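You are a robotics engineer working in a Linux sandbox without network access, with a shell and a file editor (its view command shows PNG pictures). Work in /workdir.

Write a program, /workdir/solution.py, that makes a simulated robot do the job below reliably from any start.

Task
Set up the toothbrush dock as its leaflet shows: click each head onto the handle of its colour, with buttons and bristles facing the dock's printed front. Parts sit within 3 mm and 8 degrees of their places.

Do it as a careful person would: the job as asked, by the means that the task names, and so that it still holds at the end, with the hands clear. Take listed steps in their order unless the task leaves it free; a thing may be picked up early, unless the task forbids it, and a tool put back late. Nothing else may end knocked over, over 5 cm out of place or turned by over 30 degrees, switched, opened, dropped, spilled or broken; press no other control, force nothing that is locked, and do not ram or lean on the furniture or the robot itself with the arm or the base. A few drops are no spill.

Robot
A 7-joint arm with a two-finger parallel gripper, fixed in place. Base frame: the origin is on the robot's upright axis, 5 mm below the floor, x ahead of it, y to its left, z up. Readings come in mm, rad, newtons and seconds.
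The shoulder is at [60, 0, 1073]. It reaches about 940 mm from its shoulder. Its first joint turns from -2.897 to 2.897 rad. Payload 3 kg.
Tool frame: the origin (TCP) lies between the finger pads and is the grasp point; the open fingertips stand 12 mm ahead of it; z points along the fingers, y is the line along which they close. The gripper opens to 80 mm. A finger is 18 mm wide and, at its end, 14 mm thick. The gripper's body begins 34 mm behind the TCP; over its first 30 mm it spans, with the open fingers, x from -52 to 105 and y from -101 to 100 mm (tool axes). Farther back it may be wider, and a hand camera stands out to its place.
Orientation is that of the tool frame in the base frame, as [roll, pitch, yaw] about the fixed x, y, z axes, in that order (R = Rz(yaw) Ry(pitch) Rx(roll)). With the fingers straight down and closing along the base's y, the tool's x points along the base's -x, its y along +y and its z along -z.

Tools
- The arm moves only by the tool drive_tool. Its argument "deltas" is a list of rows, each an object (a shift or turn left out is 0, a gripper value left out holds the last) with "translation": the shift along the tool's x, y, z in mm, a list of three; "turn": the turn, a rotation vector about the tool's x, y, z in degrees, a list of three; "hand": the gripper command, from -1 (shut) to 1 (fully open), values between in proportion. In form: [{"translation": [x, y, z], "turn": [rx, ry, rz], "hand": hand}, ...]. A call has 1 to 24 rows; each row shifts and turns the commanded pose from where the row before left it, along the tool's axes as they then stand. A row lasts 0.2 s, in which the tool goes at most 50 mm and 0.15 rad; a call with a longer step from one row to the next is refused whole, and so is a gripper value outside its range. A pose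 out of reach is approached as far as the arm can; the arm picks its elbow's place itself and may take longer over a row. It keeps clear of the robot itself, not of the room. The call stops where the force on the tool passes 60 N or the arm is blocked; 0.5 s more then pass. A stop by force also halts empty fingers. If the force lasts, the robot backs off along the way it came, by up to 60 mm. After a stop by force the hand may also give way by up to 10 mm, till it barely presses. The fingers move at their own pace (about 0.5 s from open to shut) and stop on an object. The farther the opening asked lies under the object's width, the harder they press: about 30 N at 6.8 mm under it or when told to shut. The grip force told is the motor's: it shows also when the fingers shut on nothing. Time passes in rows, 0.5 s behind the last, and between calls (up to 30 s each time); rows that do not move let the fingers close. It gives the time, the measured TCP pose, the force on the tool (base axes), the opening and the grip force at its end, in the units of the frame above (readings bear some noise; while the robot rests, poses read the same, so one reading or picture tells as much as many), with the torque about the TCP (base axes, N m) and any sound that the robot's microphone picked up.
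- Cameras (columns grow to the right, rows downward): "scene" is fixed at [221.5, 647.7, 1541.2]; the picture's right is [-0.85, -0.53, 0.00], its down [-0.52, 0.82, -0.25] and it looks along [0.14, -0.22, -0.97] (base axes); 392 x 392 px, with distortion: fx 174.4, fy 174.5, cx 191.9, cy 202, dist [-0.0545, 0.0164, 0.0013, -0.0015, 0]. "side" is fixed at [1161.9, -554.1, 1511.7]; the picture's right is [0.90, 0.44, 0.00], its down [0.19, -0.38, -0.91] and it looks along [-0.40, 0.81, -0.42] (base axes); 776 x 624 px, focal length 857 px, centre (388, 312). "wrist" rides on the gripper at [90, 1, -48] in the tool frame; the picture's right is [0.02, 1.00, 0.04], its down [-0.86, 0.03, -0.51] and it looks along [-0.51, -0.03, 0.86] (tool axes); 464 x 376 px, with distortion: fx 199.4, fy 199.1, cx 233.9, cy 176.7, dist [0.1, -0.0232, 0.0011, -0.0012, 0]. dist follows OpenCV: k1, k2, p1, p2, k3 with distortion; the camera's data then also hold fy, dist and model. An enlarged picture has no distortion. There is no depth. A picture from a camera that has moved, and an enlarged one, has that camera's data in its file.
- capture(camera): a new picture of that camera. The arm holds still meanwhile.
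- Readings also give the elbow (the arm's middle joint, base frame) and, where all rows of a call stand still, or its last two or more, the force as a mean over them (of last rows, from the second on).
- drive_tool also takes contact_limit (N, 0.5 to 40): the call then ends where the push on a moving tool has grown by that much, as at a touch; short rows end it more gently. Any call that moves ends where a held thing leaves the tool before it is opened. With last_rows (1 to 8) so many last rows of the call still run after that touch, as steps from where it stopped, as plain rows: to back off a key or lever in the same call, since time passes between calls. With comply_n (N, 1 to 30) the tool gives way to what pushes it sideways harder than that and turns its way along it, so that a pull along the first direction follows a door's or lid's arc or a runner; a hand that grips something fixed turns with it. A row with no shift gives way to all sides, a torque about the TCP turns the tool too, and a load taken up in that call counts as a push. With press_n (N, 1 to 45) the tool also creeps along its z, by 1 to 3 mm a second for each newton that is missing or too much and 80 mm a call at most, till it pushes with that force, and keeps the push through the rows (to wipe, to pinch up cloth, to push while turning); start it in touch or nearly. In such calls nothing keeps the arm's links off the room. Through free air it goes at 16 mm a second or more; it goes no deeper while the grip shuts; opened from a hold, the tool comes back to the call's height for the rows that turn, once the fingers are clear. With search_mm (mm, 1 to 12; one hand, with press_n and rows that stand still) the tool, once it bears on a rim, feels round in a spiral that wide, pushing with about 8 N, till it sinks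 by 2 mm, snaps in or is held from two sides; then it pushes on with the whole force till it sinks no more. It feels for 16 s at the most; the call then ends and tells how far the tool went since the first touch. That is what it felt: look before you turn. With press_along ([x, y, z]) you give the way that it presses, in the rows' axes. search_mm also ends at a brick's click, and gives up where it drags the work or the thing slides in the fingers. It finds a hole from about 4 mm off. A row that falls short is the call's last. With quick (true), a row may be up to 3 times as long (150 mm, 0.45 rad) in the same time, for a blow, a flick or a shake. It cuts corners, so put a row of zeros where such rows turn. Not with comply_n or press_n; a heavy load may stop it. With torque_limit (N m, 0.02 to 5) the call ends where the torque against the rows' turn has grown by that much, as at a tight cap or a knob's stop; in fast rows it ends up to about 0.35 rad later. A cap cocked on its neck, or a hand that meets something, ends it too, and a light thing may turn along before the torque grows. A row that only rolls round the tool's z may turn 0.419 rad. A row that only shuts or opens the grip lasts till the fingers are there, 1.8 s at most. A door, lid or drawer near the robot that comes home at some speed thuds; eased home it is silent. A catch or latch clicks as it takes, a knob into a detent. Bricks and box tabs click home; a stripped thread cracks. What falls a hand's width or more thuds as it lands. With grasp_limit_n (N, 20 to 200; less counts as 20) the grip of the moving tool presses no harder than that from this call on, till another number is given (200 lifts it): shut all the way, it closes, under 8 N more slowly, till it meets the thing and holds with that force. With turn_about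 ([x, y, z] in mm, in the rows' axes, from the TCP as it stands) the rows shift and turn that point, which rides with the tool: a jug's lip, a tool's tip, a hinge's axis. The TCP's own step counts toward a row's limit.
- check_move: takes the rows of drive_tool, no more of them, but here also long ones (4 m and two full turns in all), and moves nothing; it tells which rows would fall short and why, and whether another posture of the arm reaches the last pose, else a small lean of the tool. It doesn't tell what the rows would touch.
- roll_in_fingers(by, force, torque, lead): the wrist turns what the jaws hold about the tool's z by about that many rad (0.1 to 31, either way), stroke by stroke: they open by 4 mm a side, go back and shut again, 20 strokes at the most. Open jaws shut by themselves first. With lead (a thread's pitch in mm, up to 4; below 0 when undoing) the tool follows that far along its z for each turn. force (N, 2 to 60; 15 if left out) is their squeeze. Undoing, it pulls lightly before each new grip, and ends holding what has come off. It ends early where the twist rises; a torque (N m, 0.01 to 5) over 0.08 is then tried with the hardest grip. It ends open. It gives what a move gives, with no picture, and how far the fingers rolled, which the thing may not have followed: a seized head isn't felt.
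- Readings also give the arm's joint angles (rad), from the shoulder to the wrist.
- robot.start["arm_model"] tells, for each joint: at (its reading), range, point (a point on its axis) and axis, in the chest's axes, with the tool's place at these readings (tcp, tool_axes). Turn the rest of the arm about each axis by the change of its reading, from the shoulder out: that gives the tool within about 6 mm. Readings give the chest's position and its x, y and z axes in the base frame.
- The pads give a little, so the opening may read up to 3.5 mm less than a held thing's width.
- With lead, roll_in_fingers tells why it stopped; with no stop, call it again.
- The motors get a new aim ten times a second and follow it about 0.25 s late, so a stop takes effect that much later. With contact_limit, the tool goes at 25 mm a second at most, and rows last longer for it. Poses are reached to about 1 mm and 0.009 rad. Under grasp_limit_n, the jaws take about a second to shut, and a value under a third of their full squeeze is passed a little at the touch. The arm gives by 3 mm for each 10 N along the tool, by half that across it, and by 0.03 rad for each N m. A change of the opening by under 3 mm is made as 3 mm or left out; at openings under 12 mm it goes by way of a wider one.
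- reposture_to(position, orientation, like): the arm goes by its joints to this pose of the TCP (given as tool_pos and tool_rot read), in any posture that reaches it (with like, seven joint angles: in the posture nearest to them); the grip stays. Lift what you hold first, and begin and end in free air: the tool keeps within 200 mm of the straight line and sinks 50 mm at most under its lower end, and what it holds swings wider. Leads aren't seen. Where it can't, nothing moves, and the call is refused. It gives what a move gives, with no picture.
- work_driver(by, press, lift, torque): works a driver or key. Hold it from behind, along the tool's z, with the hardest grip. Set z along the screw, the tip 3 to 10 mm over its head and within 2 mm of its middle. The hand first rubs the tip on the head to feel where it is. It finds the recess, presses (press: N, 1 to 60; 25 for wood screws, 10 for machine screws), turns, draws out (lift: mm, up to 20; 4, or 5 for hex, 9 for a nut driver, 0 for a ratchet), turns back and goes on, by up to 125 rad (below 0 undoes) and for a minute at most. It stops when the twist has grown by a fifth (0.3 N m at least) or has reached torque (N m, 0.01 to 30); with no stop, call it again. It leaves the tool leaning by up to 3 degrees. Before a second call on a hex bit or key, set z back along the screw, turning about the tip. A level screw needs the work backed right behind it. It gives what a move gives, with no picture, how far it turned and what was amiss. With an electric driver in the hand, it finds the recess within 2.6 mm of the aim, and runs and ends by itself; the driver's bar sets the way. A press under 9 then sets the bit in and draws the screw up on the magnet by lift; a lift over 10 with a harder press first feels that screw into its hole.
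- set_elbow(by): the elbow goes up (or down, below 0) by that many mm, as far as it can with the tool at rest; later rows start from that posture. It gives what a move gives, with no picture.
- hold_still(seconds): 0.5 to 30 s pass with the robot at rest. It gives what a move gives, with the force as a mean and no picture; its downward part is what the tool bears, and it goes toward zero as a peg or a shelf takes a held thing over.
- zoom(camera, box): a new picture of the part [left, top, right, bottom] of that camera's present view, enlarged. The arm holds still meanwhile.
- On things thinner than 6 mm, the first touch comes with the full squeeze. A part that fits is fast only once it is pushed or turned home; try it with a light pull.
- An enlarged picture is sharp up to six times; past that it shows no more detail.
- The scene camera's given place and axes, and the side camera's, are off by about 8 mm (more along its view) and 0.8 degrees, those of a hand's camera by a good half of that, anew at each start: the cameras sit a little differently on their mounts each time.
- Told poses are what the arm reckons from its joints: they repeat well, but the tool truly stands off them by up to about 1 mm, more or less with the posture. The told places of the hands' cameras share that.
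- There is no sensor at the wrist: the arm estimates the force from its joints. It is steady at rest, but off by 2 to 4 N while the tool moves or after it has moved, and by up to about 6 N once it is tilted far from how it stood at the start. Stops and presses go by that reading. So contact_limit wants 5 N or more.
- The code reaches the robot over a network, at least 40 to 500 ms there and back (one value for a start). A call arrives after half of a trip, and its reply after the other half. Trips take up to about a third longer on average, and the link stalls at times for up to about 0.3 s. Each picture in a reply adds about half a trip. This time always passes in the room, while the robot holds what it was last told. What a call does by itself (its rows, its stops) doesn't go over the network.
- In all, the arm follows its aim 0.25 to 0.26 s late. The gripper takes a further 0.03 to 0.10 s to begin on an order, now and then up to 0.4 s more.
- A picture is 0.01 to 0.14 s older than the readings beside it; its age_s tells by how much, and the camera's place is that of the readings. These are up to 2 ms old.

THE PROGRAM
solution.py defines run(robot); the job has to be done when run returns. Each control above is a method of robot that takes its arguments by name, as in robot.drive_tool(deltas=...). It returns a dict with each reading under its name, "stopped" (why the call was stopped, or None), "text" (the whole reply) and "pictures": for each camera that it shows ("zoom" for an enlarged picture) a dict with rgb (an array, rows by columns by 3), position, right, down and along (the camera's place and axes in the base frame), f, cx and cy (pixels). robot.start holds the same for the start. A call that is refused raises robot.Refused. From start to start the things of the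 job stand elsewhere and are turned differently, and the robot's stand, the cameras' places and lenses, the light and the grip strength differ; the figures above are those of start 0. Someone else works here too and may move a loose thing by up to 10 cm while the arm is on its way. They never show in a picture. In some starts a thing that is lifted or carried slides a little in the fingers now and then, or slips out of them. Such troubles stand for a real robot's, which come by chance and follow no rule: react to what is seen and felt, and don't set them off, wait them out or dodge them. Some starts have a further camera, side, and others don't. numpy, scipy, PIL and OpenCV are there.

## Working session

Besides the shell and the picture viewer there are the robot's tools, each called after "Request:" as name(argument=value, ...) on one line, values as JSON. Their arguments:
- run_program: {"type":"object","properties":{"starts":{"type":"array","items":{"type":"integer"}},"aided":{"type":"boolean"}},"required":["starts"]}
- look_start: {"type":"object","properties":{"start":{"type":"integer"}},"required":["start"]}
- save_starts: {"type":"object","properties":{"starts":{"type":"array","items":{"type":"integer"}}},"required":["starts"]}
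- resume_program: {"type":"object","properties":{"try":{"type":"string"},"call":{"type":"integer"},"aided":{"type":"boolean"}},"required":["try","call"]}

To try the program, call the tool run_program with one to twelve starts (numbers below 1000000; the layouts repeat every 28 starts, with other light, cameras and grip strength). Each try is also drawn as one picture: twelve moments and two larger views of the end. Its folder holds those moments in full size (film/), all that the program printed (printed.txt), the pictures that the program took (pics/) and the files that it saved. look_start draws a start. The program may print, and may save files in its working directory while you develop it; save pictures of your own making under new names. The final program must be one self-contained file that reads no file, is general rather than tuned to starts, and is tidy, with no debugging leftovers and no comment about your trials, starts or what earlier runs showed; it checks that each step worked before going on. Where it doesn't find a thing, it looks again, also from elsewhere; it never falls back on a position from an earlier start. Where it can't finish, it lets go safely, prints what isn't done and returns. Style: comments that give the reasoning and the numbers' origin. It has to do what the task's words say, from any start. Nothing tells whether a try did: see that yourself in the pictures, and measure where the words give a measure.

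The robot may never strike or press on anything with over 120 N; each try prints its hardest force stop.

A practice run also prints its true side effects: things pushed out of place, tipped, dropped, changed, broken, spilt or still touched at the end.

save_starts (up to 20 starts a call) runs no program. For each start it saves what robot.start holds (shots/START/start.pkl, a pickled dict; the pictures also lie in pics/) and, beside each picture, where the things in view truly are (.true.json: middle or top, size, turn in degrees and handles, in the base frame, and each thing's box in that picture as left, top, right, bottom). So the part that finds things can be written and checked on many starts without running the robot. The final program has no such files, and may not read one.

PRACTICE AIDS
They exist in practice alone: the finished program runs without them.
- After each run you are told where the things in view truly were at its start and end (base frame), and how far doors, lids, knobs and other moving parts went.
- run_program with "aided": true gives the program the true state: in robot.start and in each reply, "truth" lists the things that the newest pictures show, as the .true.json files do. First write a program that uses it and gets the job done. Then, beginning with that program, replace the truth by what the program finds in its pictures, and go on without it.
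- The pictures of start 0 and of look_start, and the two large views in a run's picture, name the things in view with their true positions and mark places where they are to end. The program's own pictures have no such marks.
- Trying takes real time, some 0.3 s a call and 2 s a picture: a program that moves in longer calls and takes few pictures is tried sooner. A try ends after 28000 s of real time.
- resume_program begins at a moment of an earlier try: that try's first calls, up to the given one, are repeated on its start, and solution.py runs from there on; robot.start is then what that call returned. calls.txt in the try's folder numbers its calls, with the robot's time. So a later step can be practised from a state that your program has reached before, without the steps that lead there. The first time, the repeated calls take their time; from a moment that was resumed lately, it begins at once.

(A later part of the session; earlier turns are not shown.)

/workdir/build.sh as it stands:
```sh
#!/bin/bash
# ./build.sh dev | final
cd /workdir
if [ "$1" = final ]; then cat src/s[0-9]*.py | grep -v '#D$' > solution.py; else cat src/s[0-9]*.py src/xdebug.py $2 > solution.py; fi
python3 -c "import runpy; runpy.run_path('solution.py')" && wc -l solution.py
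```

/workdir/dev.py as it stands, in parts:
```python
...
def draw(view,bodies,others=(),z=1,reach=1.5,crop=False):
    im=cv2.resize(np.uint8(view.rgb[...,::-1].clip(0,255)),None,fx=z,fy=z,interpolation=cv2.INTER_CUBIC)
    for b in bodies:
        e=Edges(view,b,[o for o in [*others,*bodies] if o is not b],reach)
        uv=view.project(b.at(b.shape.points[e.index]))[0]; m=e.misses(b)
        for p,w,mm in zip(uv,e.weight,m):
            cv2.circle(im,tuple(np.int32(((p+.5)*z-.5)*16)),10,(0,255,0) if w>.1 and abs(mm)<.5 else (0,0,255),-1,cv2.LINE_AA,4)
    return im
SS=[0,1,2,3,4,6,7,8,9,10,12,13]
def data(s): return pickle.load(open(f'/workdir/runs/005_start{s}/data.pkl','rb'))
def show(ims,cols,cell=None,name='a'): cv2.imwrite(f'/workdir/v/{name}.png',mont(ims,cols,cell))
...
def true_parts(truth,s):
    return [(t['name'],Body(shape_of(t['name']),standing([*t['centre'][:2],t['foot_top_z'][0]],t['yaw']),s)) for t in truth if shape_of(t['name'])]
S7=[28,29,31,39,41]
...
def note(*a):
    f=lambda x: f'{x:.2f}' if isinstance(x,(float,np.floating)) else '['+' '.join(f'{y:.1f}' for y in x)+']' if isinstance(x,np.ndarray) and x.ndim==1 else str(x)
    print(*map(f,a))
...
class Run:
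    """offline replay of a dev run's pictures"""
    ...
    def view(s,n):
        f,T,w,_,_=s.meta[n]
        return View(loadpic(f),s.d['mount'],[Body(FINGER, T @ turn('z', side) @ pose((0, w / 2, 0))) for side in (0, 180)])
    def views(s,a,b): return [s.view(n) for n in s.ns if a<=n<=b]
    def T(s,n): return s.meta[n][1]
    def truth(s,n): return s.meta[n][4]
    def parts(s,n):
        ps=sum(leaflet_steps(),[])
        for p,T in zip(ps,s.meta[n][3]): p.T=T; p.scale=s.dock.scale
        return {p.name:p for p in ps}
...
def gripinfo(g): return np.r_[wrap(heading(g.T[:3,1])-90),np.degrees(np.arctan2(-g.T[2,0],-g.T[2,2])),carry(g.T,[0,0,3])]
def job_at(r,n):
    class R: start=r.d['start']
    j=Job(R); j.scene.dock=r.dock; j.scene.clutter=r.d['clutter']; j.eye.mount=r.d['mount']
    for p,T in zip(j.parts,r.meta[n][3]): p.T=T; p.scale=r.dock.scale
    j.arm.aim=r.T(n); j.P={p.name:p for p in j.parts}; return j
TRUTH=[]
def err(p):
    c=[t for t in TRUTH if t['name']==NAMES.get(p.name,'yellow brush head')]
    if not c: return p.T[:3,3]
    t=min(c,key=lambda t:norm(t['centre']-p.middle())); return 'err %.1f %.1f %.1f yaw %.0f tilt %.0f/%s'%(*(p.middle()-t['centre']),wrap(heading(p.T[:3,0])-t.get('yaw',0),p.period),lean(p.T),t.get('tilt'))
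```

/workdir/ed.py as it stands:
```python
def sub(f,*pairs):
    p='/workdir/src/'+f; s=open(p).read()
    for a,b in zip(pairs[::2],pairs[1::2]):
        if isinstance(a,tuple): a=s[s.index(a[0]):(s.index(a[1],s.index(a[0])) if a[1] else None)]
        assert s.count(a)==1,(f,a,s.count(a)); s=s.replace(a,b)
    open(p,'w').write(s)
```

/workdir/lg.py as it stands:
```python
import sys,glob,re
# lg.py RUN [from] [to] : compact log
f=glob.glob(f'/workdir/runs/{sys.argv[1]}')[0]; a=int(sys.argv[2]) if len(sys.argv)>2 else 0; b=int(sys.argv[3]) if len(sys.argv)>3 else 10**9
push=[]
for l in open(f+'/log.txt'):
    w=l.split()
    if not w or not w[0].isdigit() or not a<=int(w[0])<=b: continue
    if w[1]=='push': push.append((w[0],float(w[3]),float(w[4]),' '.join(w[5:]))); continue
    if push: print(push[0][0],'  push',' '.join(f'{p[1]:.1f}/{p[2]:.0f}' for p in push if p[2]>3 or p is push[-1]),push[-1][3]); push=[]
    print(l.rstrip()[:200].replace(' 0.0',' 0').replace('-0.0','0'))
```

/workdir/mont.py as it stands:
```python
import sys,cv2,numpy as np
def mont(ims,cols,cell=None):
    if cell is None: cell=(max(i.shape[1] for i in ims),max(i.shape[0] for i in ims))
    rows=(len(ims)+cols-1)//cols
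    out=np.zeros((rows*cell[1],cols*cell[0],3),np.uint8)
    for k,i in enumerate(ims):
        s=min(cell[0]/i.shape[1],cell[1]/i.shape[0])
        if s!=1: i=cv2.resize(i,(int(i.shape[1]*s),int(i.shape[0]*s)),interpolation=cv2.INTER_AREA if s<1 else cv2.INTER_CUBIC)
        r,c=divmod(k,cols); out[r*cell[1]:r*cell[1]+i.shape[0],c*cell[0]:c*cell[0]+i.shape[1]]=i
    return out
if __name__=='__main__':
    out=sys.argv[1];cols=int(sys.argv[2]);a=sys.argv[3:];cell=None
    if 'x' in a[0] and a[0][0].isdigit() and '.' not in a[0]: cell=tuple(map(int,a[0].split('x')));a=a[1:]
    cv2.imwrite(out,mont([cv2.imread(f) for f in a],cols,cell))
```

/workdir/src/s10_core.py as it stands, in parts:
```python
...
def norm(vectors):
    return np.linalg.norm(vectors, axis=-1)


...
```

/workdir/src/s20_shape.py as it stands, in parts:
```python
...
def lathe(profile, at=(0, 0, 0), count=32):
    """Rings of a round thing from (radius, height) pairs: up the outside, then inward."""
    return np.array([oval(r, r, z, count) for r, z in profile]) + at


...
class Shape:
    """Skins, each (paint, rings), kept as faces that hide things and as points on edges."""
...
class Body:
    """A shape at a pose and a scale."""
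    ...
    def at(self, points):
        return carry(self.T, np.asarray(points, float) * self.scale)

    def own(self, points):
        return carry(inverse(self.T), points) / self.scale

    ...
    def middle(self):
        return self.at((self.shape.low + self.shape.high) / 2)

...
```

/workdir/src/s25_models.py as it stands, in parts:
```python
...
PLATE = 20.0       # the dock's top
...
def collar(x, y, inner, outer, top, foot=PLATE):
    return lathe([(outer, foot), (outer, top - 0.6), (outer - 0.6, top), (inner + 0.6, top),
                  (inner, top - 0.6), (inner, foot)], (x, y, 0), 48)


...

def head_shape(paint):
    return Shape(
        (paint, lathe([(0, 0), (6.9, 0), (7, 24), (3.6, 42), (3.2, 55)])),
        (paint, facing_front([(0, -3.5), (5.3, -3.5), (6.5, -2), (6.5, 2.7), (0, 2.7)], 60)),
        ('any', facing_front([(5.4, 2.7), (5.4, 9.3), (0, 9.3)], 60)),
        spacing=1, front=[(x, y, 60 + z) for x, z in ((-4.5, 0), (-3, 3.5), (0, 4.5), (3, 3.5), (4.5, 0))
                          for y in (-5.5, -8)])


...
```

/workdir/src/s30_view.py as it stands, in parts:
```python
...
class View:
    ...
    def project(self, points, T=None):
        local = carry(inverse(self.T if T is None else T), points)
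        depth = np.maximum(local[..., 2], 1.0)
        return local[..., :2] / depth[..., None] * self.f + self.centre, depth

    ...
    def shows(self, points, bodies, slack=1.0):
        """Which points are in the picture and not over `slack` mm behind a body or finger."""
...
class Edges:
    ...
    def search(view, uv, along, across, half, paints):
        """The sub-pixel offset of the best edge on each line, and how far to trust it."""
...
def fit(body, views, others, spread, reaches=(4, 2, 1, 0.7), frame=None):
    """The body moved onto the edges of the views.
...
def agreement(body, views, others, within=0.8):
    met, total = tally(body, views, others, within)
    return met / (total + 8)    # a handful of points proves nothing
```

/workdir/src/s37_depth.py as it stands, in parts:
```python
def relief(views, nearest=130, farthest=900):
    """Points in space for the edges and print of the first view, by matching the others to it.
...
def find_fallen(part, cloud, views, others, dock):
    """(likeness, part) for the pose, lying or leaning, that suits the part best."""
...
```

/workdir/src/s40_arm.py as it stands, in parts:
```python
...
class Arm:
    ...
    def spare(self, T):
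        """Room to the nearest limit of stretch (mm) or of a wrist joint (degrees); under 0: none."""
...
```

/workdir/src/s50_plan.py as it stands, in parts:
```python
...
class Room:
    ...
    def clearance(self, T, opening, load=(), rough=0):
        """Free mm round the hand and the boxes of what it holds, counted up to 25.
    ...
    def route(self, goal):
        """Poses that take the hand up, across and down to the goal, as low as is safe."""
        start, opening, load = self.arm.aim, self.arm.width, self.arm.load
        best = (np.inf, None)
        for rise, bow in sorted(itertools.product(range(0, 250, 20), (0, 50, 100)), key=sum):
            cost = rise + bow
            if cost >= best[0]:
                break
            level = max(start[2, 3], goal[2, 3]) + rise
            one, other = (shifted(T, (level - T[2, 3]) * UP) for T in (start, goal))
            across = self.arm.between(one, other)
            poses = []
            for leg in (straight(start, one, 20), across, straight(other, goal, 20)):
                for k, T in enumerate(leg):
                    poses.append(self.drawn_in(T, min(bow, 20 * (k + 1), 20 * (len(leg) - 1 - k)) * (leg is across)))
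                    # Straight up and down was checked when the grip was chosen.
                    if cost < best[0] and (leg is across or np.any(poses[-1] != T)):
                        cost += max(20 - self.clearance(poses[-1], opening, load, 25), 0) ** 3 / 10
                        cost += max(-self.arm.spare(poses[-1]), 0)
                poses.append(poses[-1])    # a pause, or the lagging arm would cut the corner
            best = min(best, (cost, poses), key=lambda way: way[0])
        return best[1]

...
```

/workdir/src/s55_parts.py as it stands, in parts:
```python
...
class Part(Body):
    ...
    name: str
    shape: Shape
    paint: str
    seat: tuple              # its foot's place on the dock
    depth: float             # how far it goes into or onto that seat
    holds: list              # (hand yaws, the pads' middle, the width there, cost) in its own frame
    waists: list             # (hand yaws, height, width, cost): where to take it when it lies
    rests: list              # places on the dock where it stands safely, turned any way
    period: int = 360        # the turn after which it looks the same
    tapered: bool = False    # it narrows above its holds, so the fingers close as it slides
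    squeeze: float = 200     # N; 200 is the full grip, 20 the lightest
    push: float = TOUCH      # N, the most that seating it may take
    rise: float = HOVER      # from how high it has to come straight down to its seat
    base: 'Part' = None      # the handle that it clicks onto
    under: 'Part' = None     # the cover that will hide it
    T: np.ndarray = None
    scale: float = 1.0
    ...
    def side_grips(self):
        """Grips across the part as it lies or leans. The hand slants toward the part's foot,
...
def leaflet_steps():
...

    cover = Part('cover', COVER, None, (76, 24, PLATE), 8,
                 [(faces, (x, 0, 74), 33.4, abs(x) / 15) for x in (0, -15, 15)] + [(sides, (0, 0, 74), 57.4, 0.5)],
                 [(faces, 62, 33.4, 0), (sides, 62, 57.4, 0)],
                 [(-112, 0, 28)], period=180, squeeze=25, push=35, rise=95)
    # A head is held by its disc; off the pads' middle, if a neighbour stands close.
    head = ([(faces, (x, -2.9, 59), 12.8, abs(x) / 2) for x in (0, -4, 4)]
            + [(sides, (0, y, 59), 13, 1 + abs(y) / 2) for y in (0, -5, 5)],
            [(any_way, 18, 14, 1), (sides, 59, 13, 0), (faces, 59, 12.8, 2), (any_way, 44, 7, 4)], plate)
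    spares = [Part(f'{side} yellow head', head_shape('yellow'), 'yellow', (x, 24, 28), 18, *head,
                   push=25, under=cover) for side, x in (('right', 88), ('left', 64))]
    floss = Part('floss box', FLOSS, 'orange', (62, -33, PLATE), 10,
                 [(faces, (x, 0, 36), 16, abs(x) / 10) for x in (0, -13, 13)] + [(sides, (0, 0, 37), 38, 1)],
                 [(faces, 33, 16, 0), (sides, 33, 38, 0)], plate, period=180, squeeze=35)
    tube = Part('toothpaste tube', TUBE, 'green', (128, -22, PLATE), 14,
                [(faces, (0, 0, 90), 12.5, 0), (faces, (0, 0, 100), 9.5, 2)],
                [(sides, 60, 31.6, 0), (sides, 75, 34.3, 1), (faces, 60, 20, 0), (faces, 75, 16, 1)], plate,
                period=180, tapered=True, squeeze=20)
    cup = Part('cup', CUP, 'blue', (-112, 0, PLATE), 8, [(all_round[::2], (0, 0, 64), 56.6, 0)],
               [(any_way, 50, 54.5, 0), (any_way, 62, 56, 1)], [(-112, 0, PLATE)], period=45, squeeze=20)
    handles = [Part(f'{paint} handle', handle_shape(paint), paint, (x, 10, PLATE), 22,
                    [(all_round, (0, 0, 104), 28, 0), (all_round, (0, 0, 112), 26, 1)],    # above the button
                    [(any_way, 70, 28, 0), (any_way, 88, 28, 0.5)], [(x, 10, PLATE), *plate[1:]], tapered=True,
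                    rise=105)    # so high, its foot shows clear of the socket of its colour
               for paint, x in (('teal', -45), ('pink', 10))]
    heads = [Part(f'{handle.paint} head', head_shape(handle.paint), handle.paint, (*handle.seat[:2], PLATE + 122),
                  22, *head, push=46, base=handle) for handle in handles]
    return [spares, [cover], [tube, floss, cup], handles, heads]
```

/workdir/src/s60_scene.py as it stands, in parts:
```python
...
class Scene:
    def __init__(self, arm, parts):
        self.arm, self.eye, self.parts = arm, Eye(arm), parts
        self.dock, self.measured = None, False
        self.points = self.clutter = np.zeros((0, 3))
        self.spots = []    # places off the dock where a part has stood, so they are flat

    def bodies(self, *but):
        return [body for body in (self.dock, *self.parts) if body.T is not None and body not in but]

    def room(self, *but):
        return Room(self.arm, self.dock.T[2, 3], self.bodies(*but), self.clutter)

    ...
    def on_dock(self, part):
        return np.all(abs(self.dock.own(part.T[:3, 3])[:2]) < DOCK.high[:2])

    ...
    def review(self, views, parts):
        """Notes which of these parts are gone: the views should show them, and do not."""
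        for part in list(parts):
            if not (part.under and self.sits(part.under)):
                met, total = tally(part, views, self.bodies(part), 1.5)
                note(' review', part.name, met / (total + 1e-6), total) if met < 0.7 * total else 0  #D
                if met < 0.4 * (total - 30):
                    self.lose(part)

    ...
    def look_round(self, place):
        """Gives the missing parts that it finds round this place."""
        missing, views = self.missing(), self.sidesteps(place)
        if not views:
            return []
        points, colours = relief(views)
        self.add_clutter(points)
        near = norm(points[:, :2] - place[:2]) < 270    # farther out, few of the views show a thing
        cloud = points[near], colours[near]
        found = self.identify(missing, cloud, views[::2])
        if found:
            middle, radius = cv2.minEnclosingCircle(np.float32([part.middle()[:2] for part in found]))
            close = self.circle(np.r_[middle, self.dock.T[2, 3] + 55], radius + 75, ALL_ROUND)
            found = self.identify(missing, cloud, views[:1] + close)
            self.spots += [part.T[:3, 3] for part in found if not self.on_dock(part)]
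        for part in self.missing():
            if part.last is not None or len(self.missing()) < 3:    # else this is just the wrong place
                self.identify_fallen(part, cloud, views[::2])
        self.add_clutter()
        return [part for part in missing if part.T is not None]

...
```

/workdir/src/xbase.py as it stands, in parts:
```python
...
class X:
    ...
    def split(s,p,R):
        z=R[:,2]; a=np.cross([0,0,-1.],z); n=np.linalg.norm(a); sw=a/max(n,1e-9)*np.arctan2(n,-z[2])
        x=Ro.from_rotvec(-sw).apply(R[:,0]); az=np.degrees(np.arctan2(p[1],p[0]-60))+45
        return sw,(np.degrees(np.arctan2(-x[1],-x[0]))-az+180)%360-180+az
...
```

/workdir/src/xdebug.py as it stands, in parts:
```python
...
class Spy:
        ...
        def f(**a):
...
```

View /workdir/v/a.png

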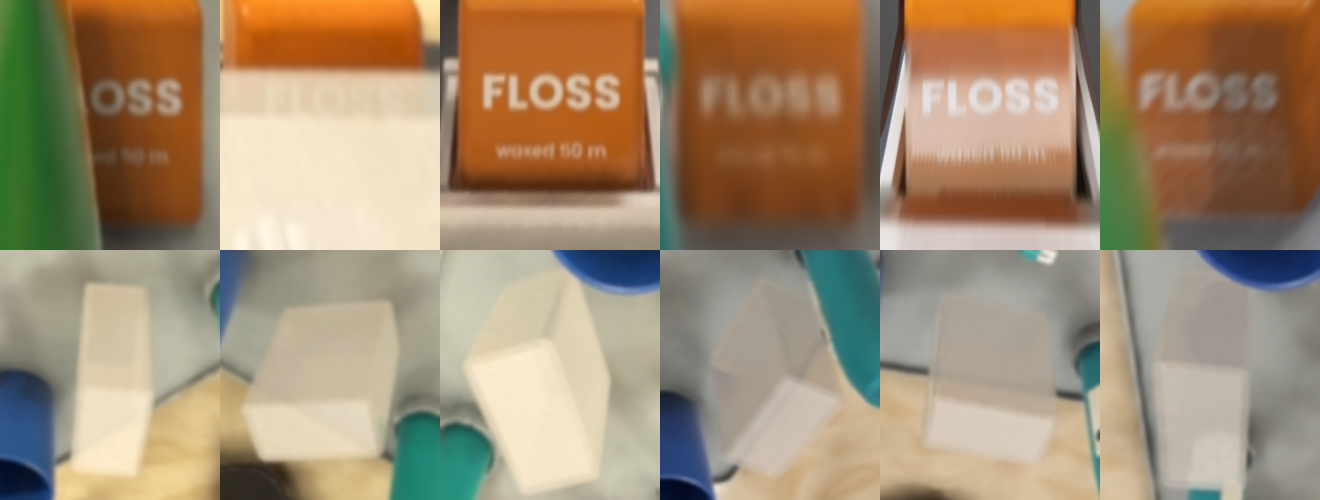

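```bash
cd /workdir && cat > /tmp/k.py <<'EOF'
exec(open('/workdir/dev.py').read())
r=Run('012_start0')
j=job_at(r,100); p=j.P['right yellow head']; p.T=None
V=r.views(111,121); TRUTH[:]=r.truth(121); t=time.time()
cloud=relief(V); s,f=find_fallen(p,cloud,V[::2],j.scene.bodies(),r.dock); note(s,err(f),time.time()-t)
p.T=f.T; t=time.time()
note(r.dock.own(p.at((0,0,0))),r.dock.own(p.at((0,0,66))), p.T[2,:3])
room=j.scene.room(p)
for g in p.side_grips()[1::6]: note(gripinfo(g),g.roll,g.opening,room.clearance(p.T@g.T,g.opening),j.arm.spare(p.T@g.T))
ims=[]
for v in V[::2]:
    uv=v.project(p.middle())[0]; im=draw(v,[p],[r.dock],z=5); u,w=np.int32(uv*5); ims.append(im[max(w-200,0):w+200,max(u-200,0):u+200])
show(ims,3)
EOF
python3 /tmp/k.py
```

```text
1.11 err 0.1 -2.1 1.5 yaw 0 tilt 91/94 4.74
[54.2 -15.1 27.6] [25.7 44.4 26.8] [0.0 -1.0 -0.0]
[90.7 105.7 0.1 -7.6 17.7] 0.32 21.83 -3.43 28.50
[90.7 75.7 0.1 -7.6 17.7] 0.32 21.83 -3.36 -7.12
[90.7 45.7 0.1 -9.3 17.7] 0.32 21.83 -3.43 -92.19
[-89.3 -85.7 0.1 -6.4 17.7] 0.32 21.83 -3.37 -24.45
[-89.3 -55.7 0.1 -9.1 17.7] 0.32 21.83 -3.21 -64.29
[90.7 95.7 0.1 -6.8 58.3] -0.68 20.88 -6.97 17.40
[90.7 65.7 0.1 -9.0 58.3] -0.68 20.88 -6.97 -66.74
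[-89.3 -105.7 0.1 -8.1 58.3] -0.68 20.88 -6.97 -16.74
[-89.3 -75.7 0.1 -8.1 58.3] -0.68 20.88 -6.97 -37.33
[-89.3 -45.7 0.1 -9.8 58.3] -0.68 20.88 -26.09 -124.80
[90.7 85.7 0.1 -6.7 43.5] 0.32 18.85 -5.59 1.87
[90.7 55.7 0.1 -9.4 43.4] 0.32 18.28 -5.89 -84.44
[-89.3 -95.7 0.1 -6.7 43.5] 0.32 19.16 -5.44 -23.74
[-89.3 -65.7 0.1 -8.9 43.5] 0.32 18.07 -5.98 -55.27
```

View /workdir/v/a.png

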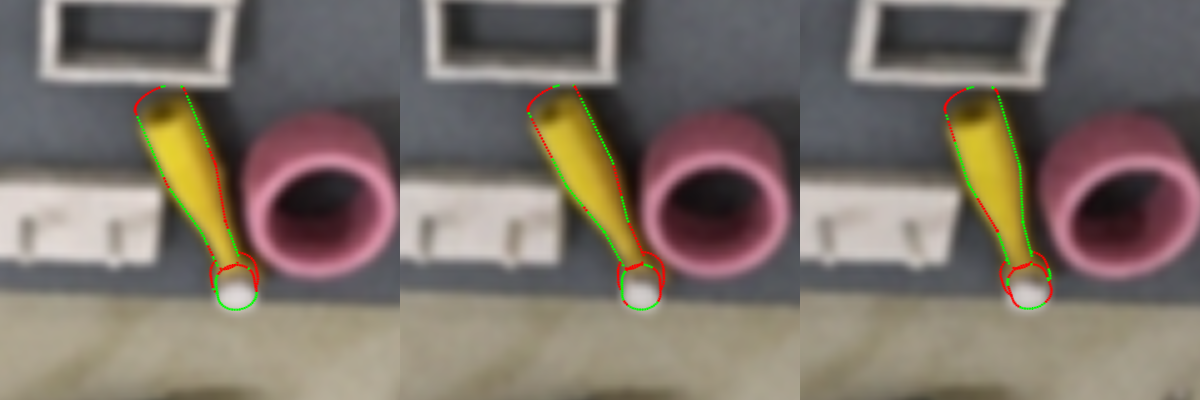

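Request:
run_program(starts=[2,4], aided=true)

```text
start 2: the program ran to its end; ended at 749 s after 487 calls; force stops 0; side effects: none; picture: runs/013_start2/film.png
truly, at the start (base frame, mm): toothbrush dock middle [641.0, 296.0, 848.0], turned -38.0 degrees; teal toothbrush handle middle [457.0, 607.0, 900.0], turned -103.0 degrees; pink toothbrush handle middle [422.0, 657.0, 900.0], turned -121.0 degrees; yellow brush head middle [362.0, 590.0, 862.0], turned 148.0 degrees; yellow brush head middle [345.0, 547.0, 862.0], turned -5.0 degrees; clear brush cover middle [482.0, 531.0, 870.0], turned 21.0 degrees; floss box middle [455.0, 465.0, 851.0], turned 174.0 degrees; toothpaste tube middle [464.0, 426.0, 884.0], turned -33.0 degrees; rinse cup middle [525.0, 484.0, 865.0], turned -16.0 degrees; teal brush head middle [401.0, 536.0, 862.0], turned -75.0 degrees; pink brush head middle [417.0, 507.0, 862.0], turned -129.0 degrees; toothbrush tray middle [440.0, 544.0, 836.0], turned -56.0 degrees; scale tare button middle [549.0, 633.0, 845.0], slid to -0.0 (shut 0.0, open 2.0)
truly, at the end (base frame, mm): toothbrush dock middle [641.0, 296.0, 848.0], turned -38.0 degrees; teal toothbrush handle middle [612.0, 330.0, 916.0], turned -40.0 degrees; pink toothbrush handle middle [654.0, 297.0, 916.0], turned -41.0 degrees; yellow brush head middle [722.0, 260.0, 886.0], turned -39.0 degrees; yellow brush head middle [703.0, 275.0, 886.0], turned -37.0 degrees; clear brush cover middle [713.0, 268.0, 885.0], turned -38.0 degrees; floss box middle [669.0, 233.0, 867.0], turned 142.0 degrees; toothpaste tube middle [725.0, 202.0, 900.0], turned 141.0 degrees; rinse cup middle [554.0, 364.0, 881.0], turned 143.0 degrees; teal brush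 head middle [611.0, 330.0, 997.0], turned -39.0 degrees; pink brush head middle [654.0, 297.0, 997.0], turned -38.0 degrees; print key middle [836.0, 464.0, 870.0], slid to -0.0 (shut 0.0, open 2.0); tumbler middle [651.0, 567.0, 869.0], turned -13.0 degrees; next name key middle [847.0, 496.0, 870.0], slid to -0.0 (shut 0.0, open 2.0); toothbrush dock leaflet middle [923.0, 26.0, 959.0], turned -48.0 degrees; thermometer key middle [945.0, 245.0, 837.0], slid to -0.0 (shut 0.0, open 2.0)
truly, parts that move: scale tare button slides from 0 (shut) to 2 (open) mm: -0 at the start, -0 to -0 on the way, -0 at the end; left drawer slides from 0 (shut) to 340 (open) mm: 57.7 at the start, 57.7 to 57.7 on the way, 57.7 at the end; print key slides from 0 (shut) to 2 (open) mm: -0 at the start, -0 to -0 on the way, -0 at the end; next name key slides from 0 (shut) to 2 (open) mm: -0 at the start, -0 to -0 on the way, -0 at the end; printer power key slides from 0 (shut) to 2 (open) mm: -0 at the start, -0 to -0 on the way, -0 at the end; thermometer key slides from 0 (shut) to 2 (open) mm: -0 at the start, -0 to -0 on the way, -0 at the end

start 4: the program ran to its end; ended at 951 s after 553 calls; force stops 0; side effects: none; picture: runs/013_start4/film.png
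truly, at the start (base frame, mm): toothbrush dock middle [682.0, 355.0, 851.0], turned -48.0 degrees; teal toothbrush handle middle [391.0, 669.0, 906.0], turned -55.0 degrees; pink toothbrush handle middle [343.0, 715.0, 906.0], turned -109.0 degrees; yellow brush head middle [344.0, 545.0, 866.0], turned -107.0 degrees; yellow brush head middle [303.0, 593.0, 866.0], turned 8.0 degrees; clear brush cover middle [428.0, 604.0, 874.0], turned 5.0 degrees; floss box middle [392.0, 500.0, 854.0], turned -113.0 degrees; toothpaste tube middle [438.0, 481.0, 889.0], turned -2.0 degrees; rinse cup middle [493.0, 544.0, 869.0], turned 47.0 degrees; teal brush head middle [270.0, 635.0, 866.0], turned 153.0 degrees; pink brush head middle [319.0, 567.0, 866.0], turned -80.0 degrees; toothbrush tray middle [387.0, 600.0, 837.0], turned -44.0 degrees
truly, at the end (base frame, mm): toothbrush dock middle [682.0, 355.0, 851.0], turned -48.0 degrees; teal toothbrush handle middle [658.0, 396.0, 923.0], turned -48.0 degrees; pink toothbrush handle middle [696.0, 353.0, 923.0], turned -49.0 degrees; yellow brush head middle [745.0, 321.0, 891.0], turned -49.0 degrees; yellow brush head middle [762.0, 303.0, 891.0], turned -49.0 degrees; clear brush cover middle [754.0, 313.0, 891.0], turned 131.0 degrees; floss box middle [701.0, 284.0, 871.0], turned -47.0 degrees; toothpaste tube middle [755.0, 240.0, 906.0], turned 134.0 degrees; rinse cup middle [603.0, 442.0, 885.0], turned 14.0 degrees; teal brush head middle [658.0, 395.0, 1010.0], turned -49.0 degrees; pink brush head middle [696.0, 353.0, 1010.0], turned -46.0 degrees; print key middle [796.0, 455.0, 871.0], slid to -0.0 (shut 0.0, open 2.0); next name key middle [783.0, 486.0, 871.0], slid to -0.0 (shut 0.0, open 2.0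); printer power key middle [769.0, 518.0, 871.0], slid to -0.0 (shut 0.0, open 2.0); label printer middle [841.0, 492.0, 849.0], turned -67.0 degrees; tape cover middle [874.0, 525.0, 871.0], turned to -0.0 degrees (shut 0.0, open 115.0)
truly, parts that move: print key slides from 0 (shut) to 2 (open) mm: -0 at the start, -0 to -0 on the way, -0 at the end; next name key slides from 0 (shut) to 2 (open) mm: -0 at the start, -0 to -0 on the way, -0 at the end; printer power key slides from 0 (shut) to 2 (open) mm: -0 at the start, -0 to -0 on the way, -0 at the end; left drawer slides from 0 (shut) to 340 (open) mm: 0 at the start, 0 to 0 on the way, 0 at the end; tape cover turns from 0 (shut) to 115 (open) degrees: -0 at the start, -0 to -0 on the way, -0 at the end; scale tare button slides from 0 (shut) to 2 (open) mm: -0 at the start, -0 to -0 on the way, -0 at the end; thermometer key slides from 0 (shut) to 2 (open) mm: -0 at the start, -0 to -0 on the way, -0 at the end
```

```bash
cd /workdir && for r in 013_start2 013_start4; do python3 lg.py $r | grep -E 'TROUBLE|!!|MOVED|review|fallen|end|dock anew' | cut -c1-170; echo; done
```

```text
62  review cup 0.52 3.60
62  review pink handle 0.70 143.44
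124  review teal handle 0.52 127.85
162  review toothpaste tube 0.49 52.98
230  review pink handle 0.49 55.15
287  review teal handle 0.27 41.90
356  review pink head 0.68 76.25
427 !! None ['heard: snap']
466 !! None ['heard: snap']
487 end 708.05 62.46 126

63  review pink handle 0.43 74.07
126  review toothpaste tube 0.55 120.33
126  review teal handle 0.66 199.20
126  review pink handle 0.17 42.63
154  review toothpaste tube 0.69 285.26
193  review toothpaste tube 0.69 161.27
193  review floss box 0.60 109.06
193  review cup 0.68 138.41
193  review teal handle 0.49 194.63
193  review pink handle 0.22 105.61
193 TROUBLE something near the cover has been moved
198 dock anew 0.93 [681.4 355.4 827.3]
223  review floss box 0.65 109.44
223  review cup 0.66 138.92
223  review teal handle 0.50 186.57
223  review pink handle 0.45 104.79
223  review pink head 0.67 18.00
294  review teal handle 0.61 114.58
294  review teal head 0.57 136.12
352  review teal handle 0.25 78.02
490 !! None ['heard: snap']
529 !! None ['heard: snap']
553 end 889.45 80.64 144
```

```bash
cd /workdir && cat > /tmp/k.py <<'EOF'
exec(open('/workdir/dev.py').read())
r=Run('013_start4'); ims=[]
for n in (193,352):
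    P=[p for p in r.parts(n).values() if p.T is not None]
    ims.append(draw(r.view(n),P,[r.dock],z=1.5,reach=2.2))
show(ims,2)
EOF
python3 /tmp/k.py
```

```text
(no output)
```

View /workdir/v/a.png

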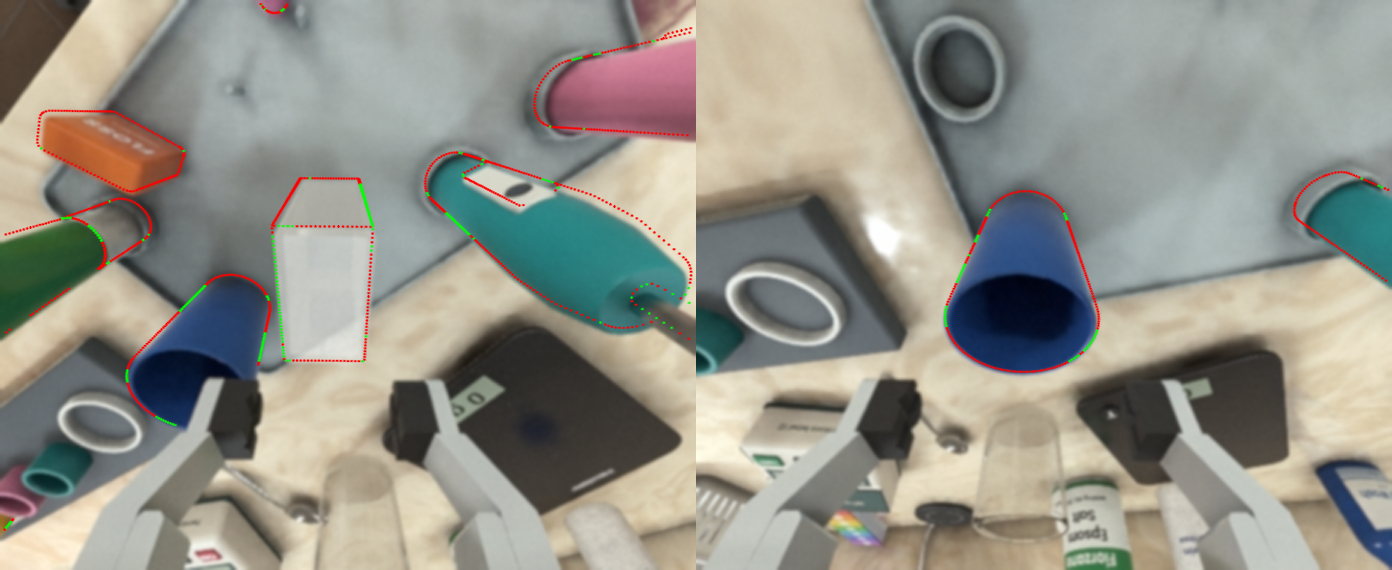

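```bash
cd /workdir && cat > /tmp/k.py <<'EOF'
exec(open('/workdir/dev.py').read())
for name in ('013_start4','013_start2'):
  r=Run(name); P0=r.parts([n for n in r.ns if n>60][0])
  wide=[n for n in r.ns if n>60 and r.view(n).f<230]
  for pn,mk in (('toothpaste tube',lambda h,a:Shape(('any',collar(0,0,13.7,17+a,h,0)),creases=True)),('teal handle',lambda h,a:Shape(('any',collar(0,0,14.7,19+a,h,0)),creases=True)),('right yellow head',lambda h,a:Shape(('any',lathe([(2.35,0),(2.35,h-2),(1.2,h),(0,h)],count=16))))):
    p=P0[pn]; V=[r.view(n) for n in wide if r.parts(n)[pn].T is not None and norm((r.parts(n)[pn].T-p.T)[:3,3])>50]
    V=[v for v in V if v.shows(p.T[None,:3,3],[])[0] and norm(v.eye-p.T[:3,3])<330]
    res=[]
    for h in (8,10,12,14,16,18,20,22,26):
      for a in (-1,0):
        b=fit(Body(mk(h,a),p.T,p.scale),V,[],(2,2,.3,0,0,0,0),(3,2,1)); res.append((round(agreement(b,V,[]),2),h,a))
    print(name,pn,len(V),sorted(res)[::-1][:5])
r=Run('013_start4'); wide=[n for n in r.ns if n>400 and r.view(n).f<230]
show([draw(r.view(n),[],z=1.4) for n in wide[-2:]],2)
EOF
python3 /tmp/k.py | sed 's/np.float64//g'
```

```text
013_start4 toothpaste tube 3 [((0.59), 10, 0), ((0.56), 16, -1), ((0.56), 8, 0), ((0.53), 14, -1), ((0.53), 12, -1)]
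013_start4 teal handle 3 [((0.65), 10, -1), ((0.6), 16, -1), ((0.59), 14, -1), ((0.57), 12, -1), ((0.56), 18, -1)]
013_start4 right yellow head 6 [((0.17), 18, 0), ((0.17), 18, -1), ((0.15), 26, 0), ((0.15), 26, -1), ((0.15), 20, 0)]
013_start2 toothpaste tube 0 [(0.0, 26, 0), (0.0, 26, -1), (0.0, 22, 0), (0.0, 22, -1), (0.0, 20, 0)]
013_start2 teal handle 0 [(0.0, 26, 0), (0.0, 26, -1), (0.0, 22, 0), (0.0, 22, -1), (0.0, 20, 0)]
013_start2 right yellow head 0 [(0.0, 26, 0), (0.0, 26, -1), (0.0, 22, 0), (0.0, 22, -1), (0.0, 20, 0)]
```

View /workdir/v/a.png

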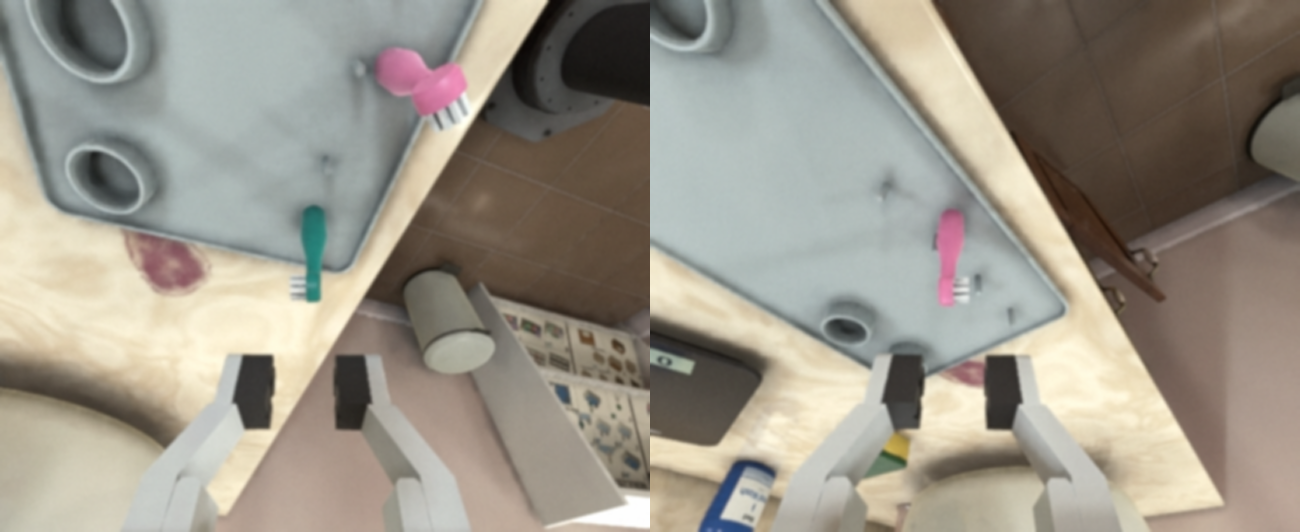

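```bash
cd /workdir && python3 - <<'EOF'
from ed import sub
sub('s25_models.py',"\n\ndef head_shape(paint):",'''
# What holds the heads, and the handles and the tube, upright on the tray.
PEG = Shape(('unused', lathe([(2.4, 0), (2.4, 18), (0, 18)], count=8)))
RING = Shape(('unused', collar(0, 0, 14.7, 18, 11, 0)), spacing=3)


def head_shape(paint):''')
sub('s55_parts.py',"    period: int = 360 ","    stand: Shape = None      # what it stands on or in on the tray\n    period: int = 360 ",
"(any_way, 44, 7, 4)], plate)","(any_way, 44, 7, 4)], plate, PEG)",
"(faces, 75, 16, 1)], plate,\n                period","(faces, 75, 16, 1)], plate,\n                RING, period",
"[(x, 10, PLATE), *plate[1:]], tapered=True,\n                    rise","[(x, 10, PLATE), *plate[1:]], RING,\n                    tapered=True, rise")
sub('s60_scene.py',
"        self.spots = []    # places off the dock where a part has stood, so they are flat\n",
"        self.stands = []    # the tray's pegs and rings\n        self.spots = []    # places on the tray where a part has stood free, so they are flat\n",
"self.bodies(*but), self.clutter)","self.bodies(*but) + self.stands, self.clutter)",
"            self.spots += [part.T[:3, 3] for part in found if not self.on_dock(part)]\n",
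"""            fresh = [part for part in found if part.last is None]
            self.stands += [Body(part.stand, part.T, part.scale) for part in fresh if part.stand]
            self.spots += [part.T[:3, 3] for part in fresh if not part.stand]
""",
"self.bodies(part), 1.5)","self.bodies(part), 3.5)")
sub('s50_plan.py',("        for rise, bow in sorted(","            if cost >= best[0]"),
'''        # Bowing toward the robot may take a part out over the floor, so that is the dearer way.
        for cost, rise, bow in sorted((rise + bow * (2 if load else 1), rise, bow)
                                      for rise in range(0, 250, 20) for bow in (0, 50, 100)):
''')
EOF
cat > jd.py <<'EOF'
# jd.py RUNGLOB : judge aided runs from the last truth of each thing, and list events
import sys,glob,pickle,re,numpy as np
S={'teal toothbrush handle':(-45,10,92,360),'pink toothbrush handle':(10,10,92,360),'clear brush cover':(76,24,61,180),'floss box':(62,-33,42,180),'toothpaste tube':(128,-22,76,180),'rinse cup':(-112,0,56,1),'teal brush head':(-45,8.8,175.3,360),'pink brush head':(10,8.8,175.3,360)}
for d in sorted(glob.glob(f'/workdir/runs/{sys.argv[1]}*'),key=lambda d:(d[:18],int(d.split('start')[1]))):
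    try: D=pickle.load(open(d+'/data.pkl','rb'))
    except Exception as e: print(d,e); continue
    L={}
    for p in D['pics']:
        for t in p[4] or []:
            if 'centre' in t: L[t['name']]=t
    out=[]; w=[0,0]
    if 'toothbrush dock' in L:
      k=L['toothbrush dock']; s=k['size'][0]/310; a=np.radians(k['yaw']); R=np.array([[np.cos(a),-np.sin(a),0],[np.sin(a),np.cos(a),0],[0,0,1]])
      for n,(x,y,z,per) in S.items():
        t=L[n]; e=np.linalg.norm(t['centre']-(R@np.array([x,y,z])*s+[*k['centre'][:2],k['foot_top_z'][0]])); y=max(abs((t['yaw']-k['yaw']+per/2)%per-per/2),t['tilt'])
        w=np.maximum(w,[e,y])
        if e>2.5 or y>5: out.append(f'{n} {e:.1f} {y:.0f}')
    log=open(d+'/log.txt').read().split('\n')
    print(d.split('/')[-1],'worst %.1f %.0f'%tuple(w),out,'snaps',sum('snap' in l for l in log),log[-2].split()[0],open(d+'/printed.txt').read()[:150].replace('\n','|'))
    for l in log:
        if re.search('TROUBLE|MOVED|fallen!|!!|Error',l) and 'snap' not in l and not('!!' in l and 'stopped' in l): print('    ',l[:int(sys.argv[2]) if len(sys.argv)>2 else 130])
EOF
./build.sh dev && python3 jd.py 013
```

```text
1656 solution.py
013_start2 worst 1.4 3 [] snaps 2 487 
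013_start4 worst 1.6 2 [] snaps 2 553 
     193 TROUBLE something near the cover has been moved
```

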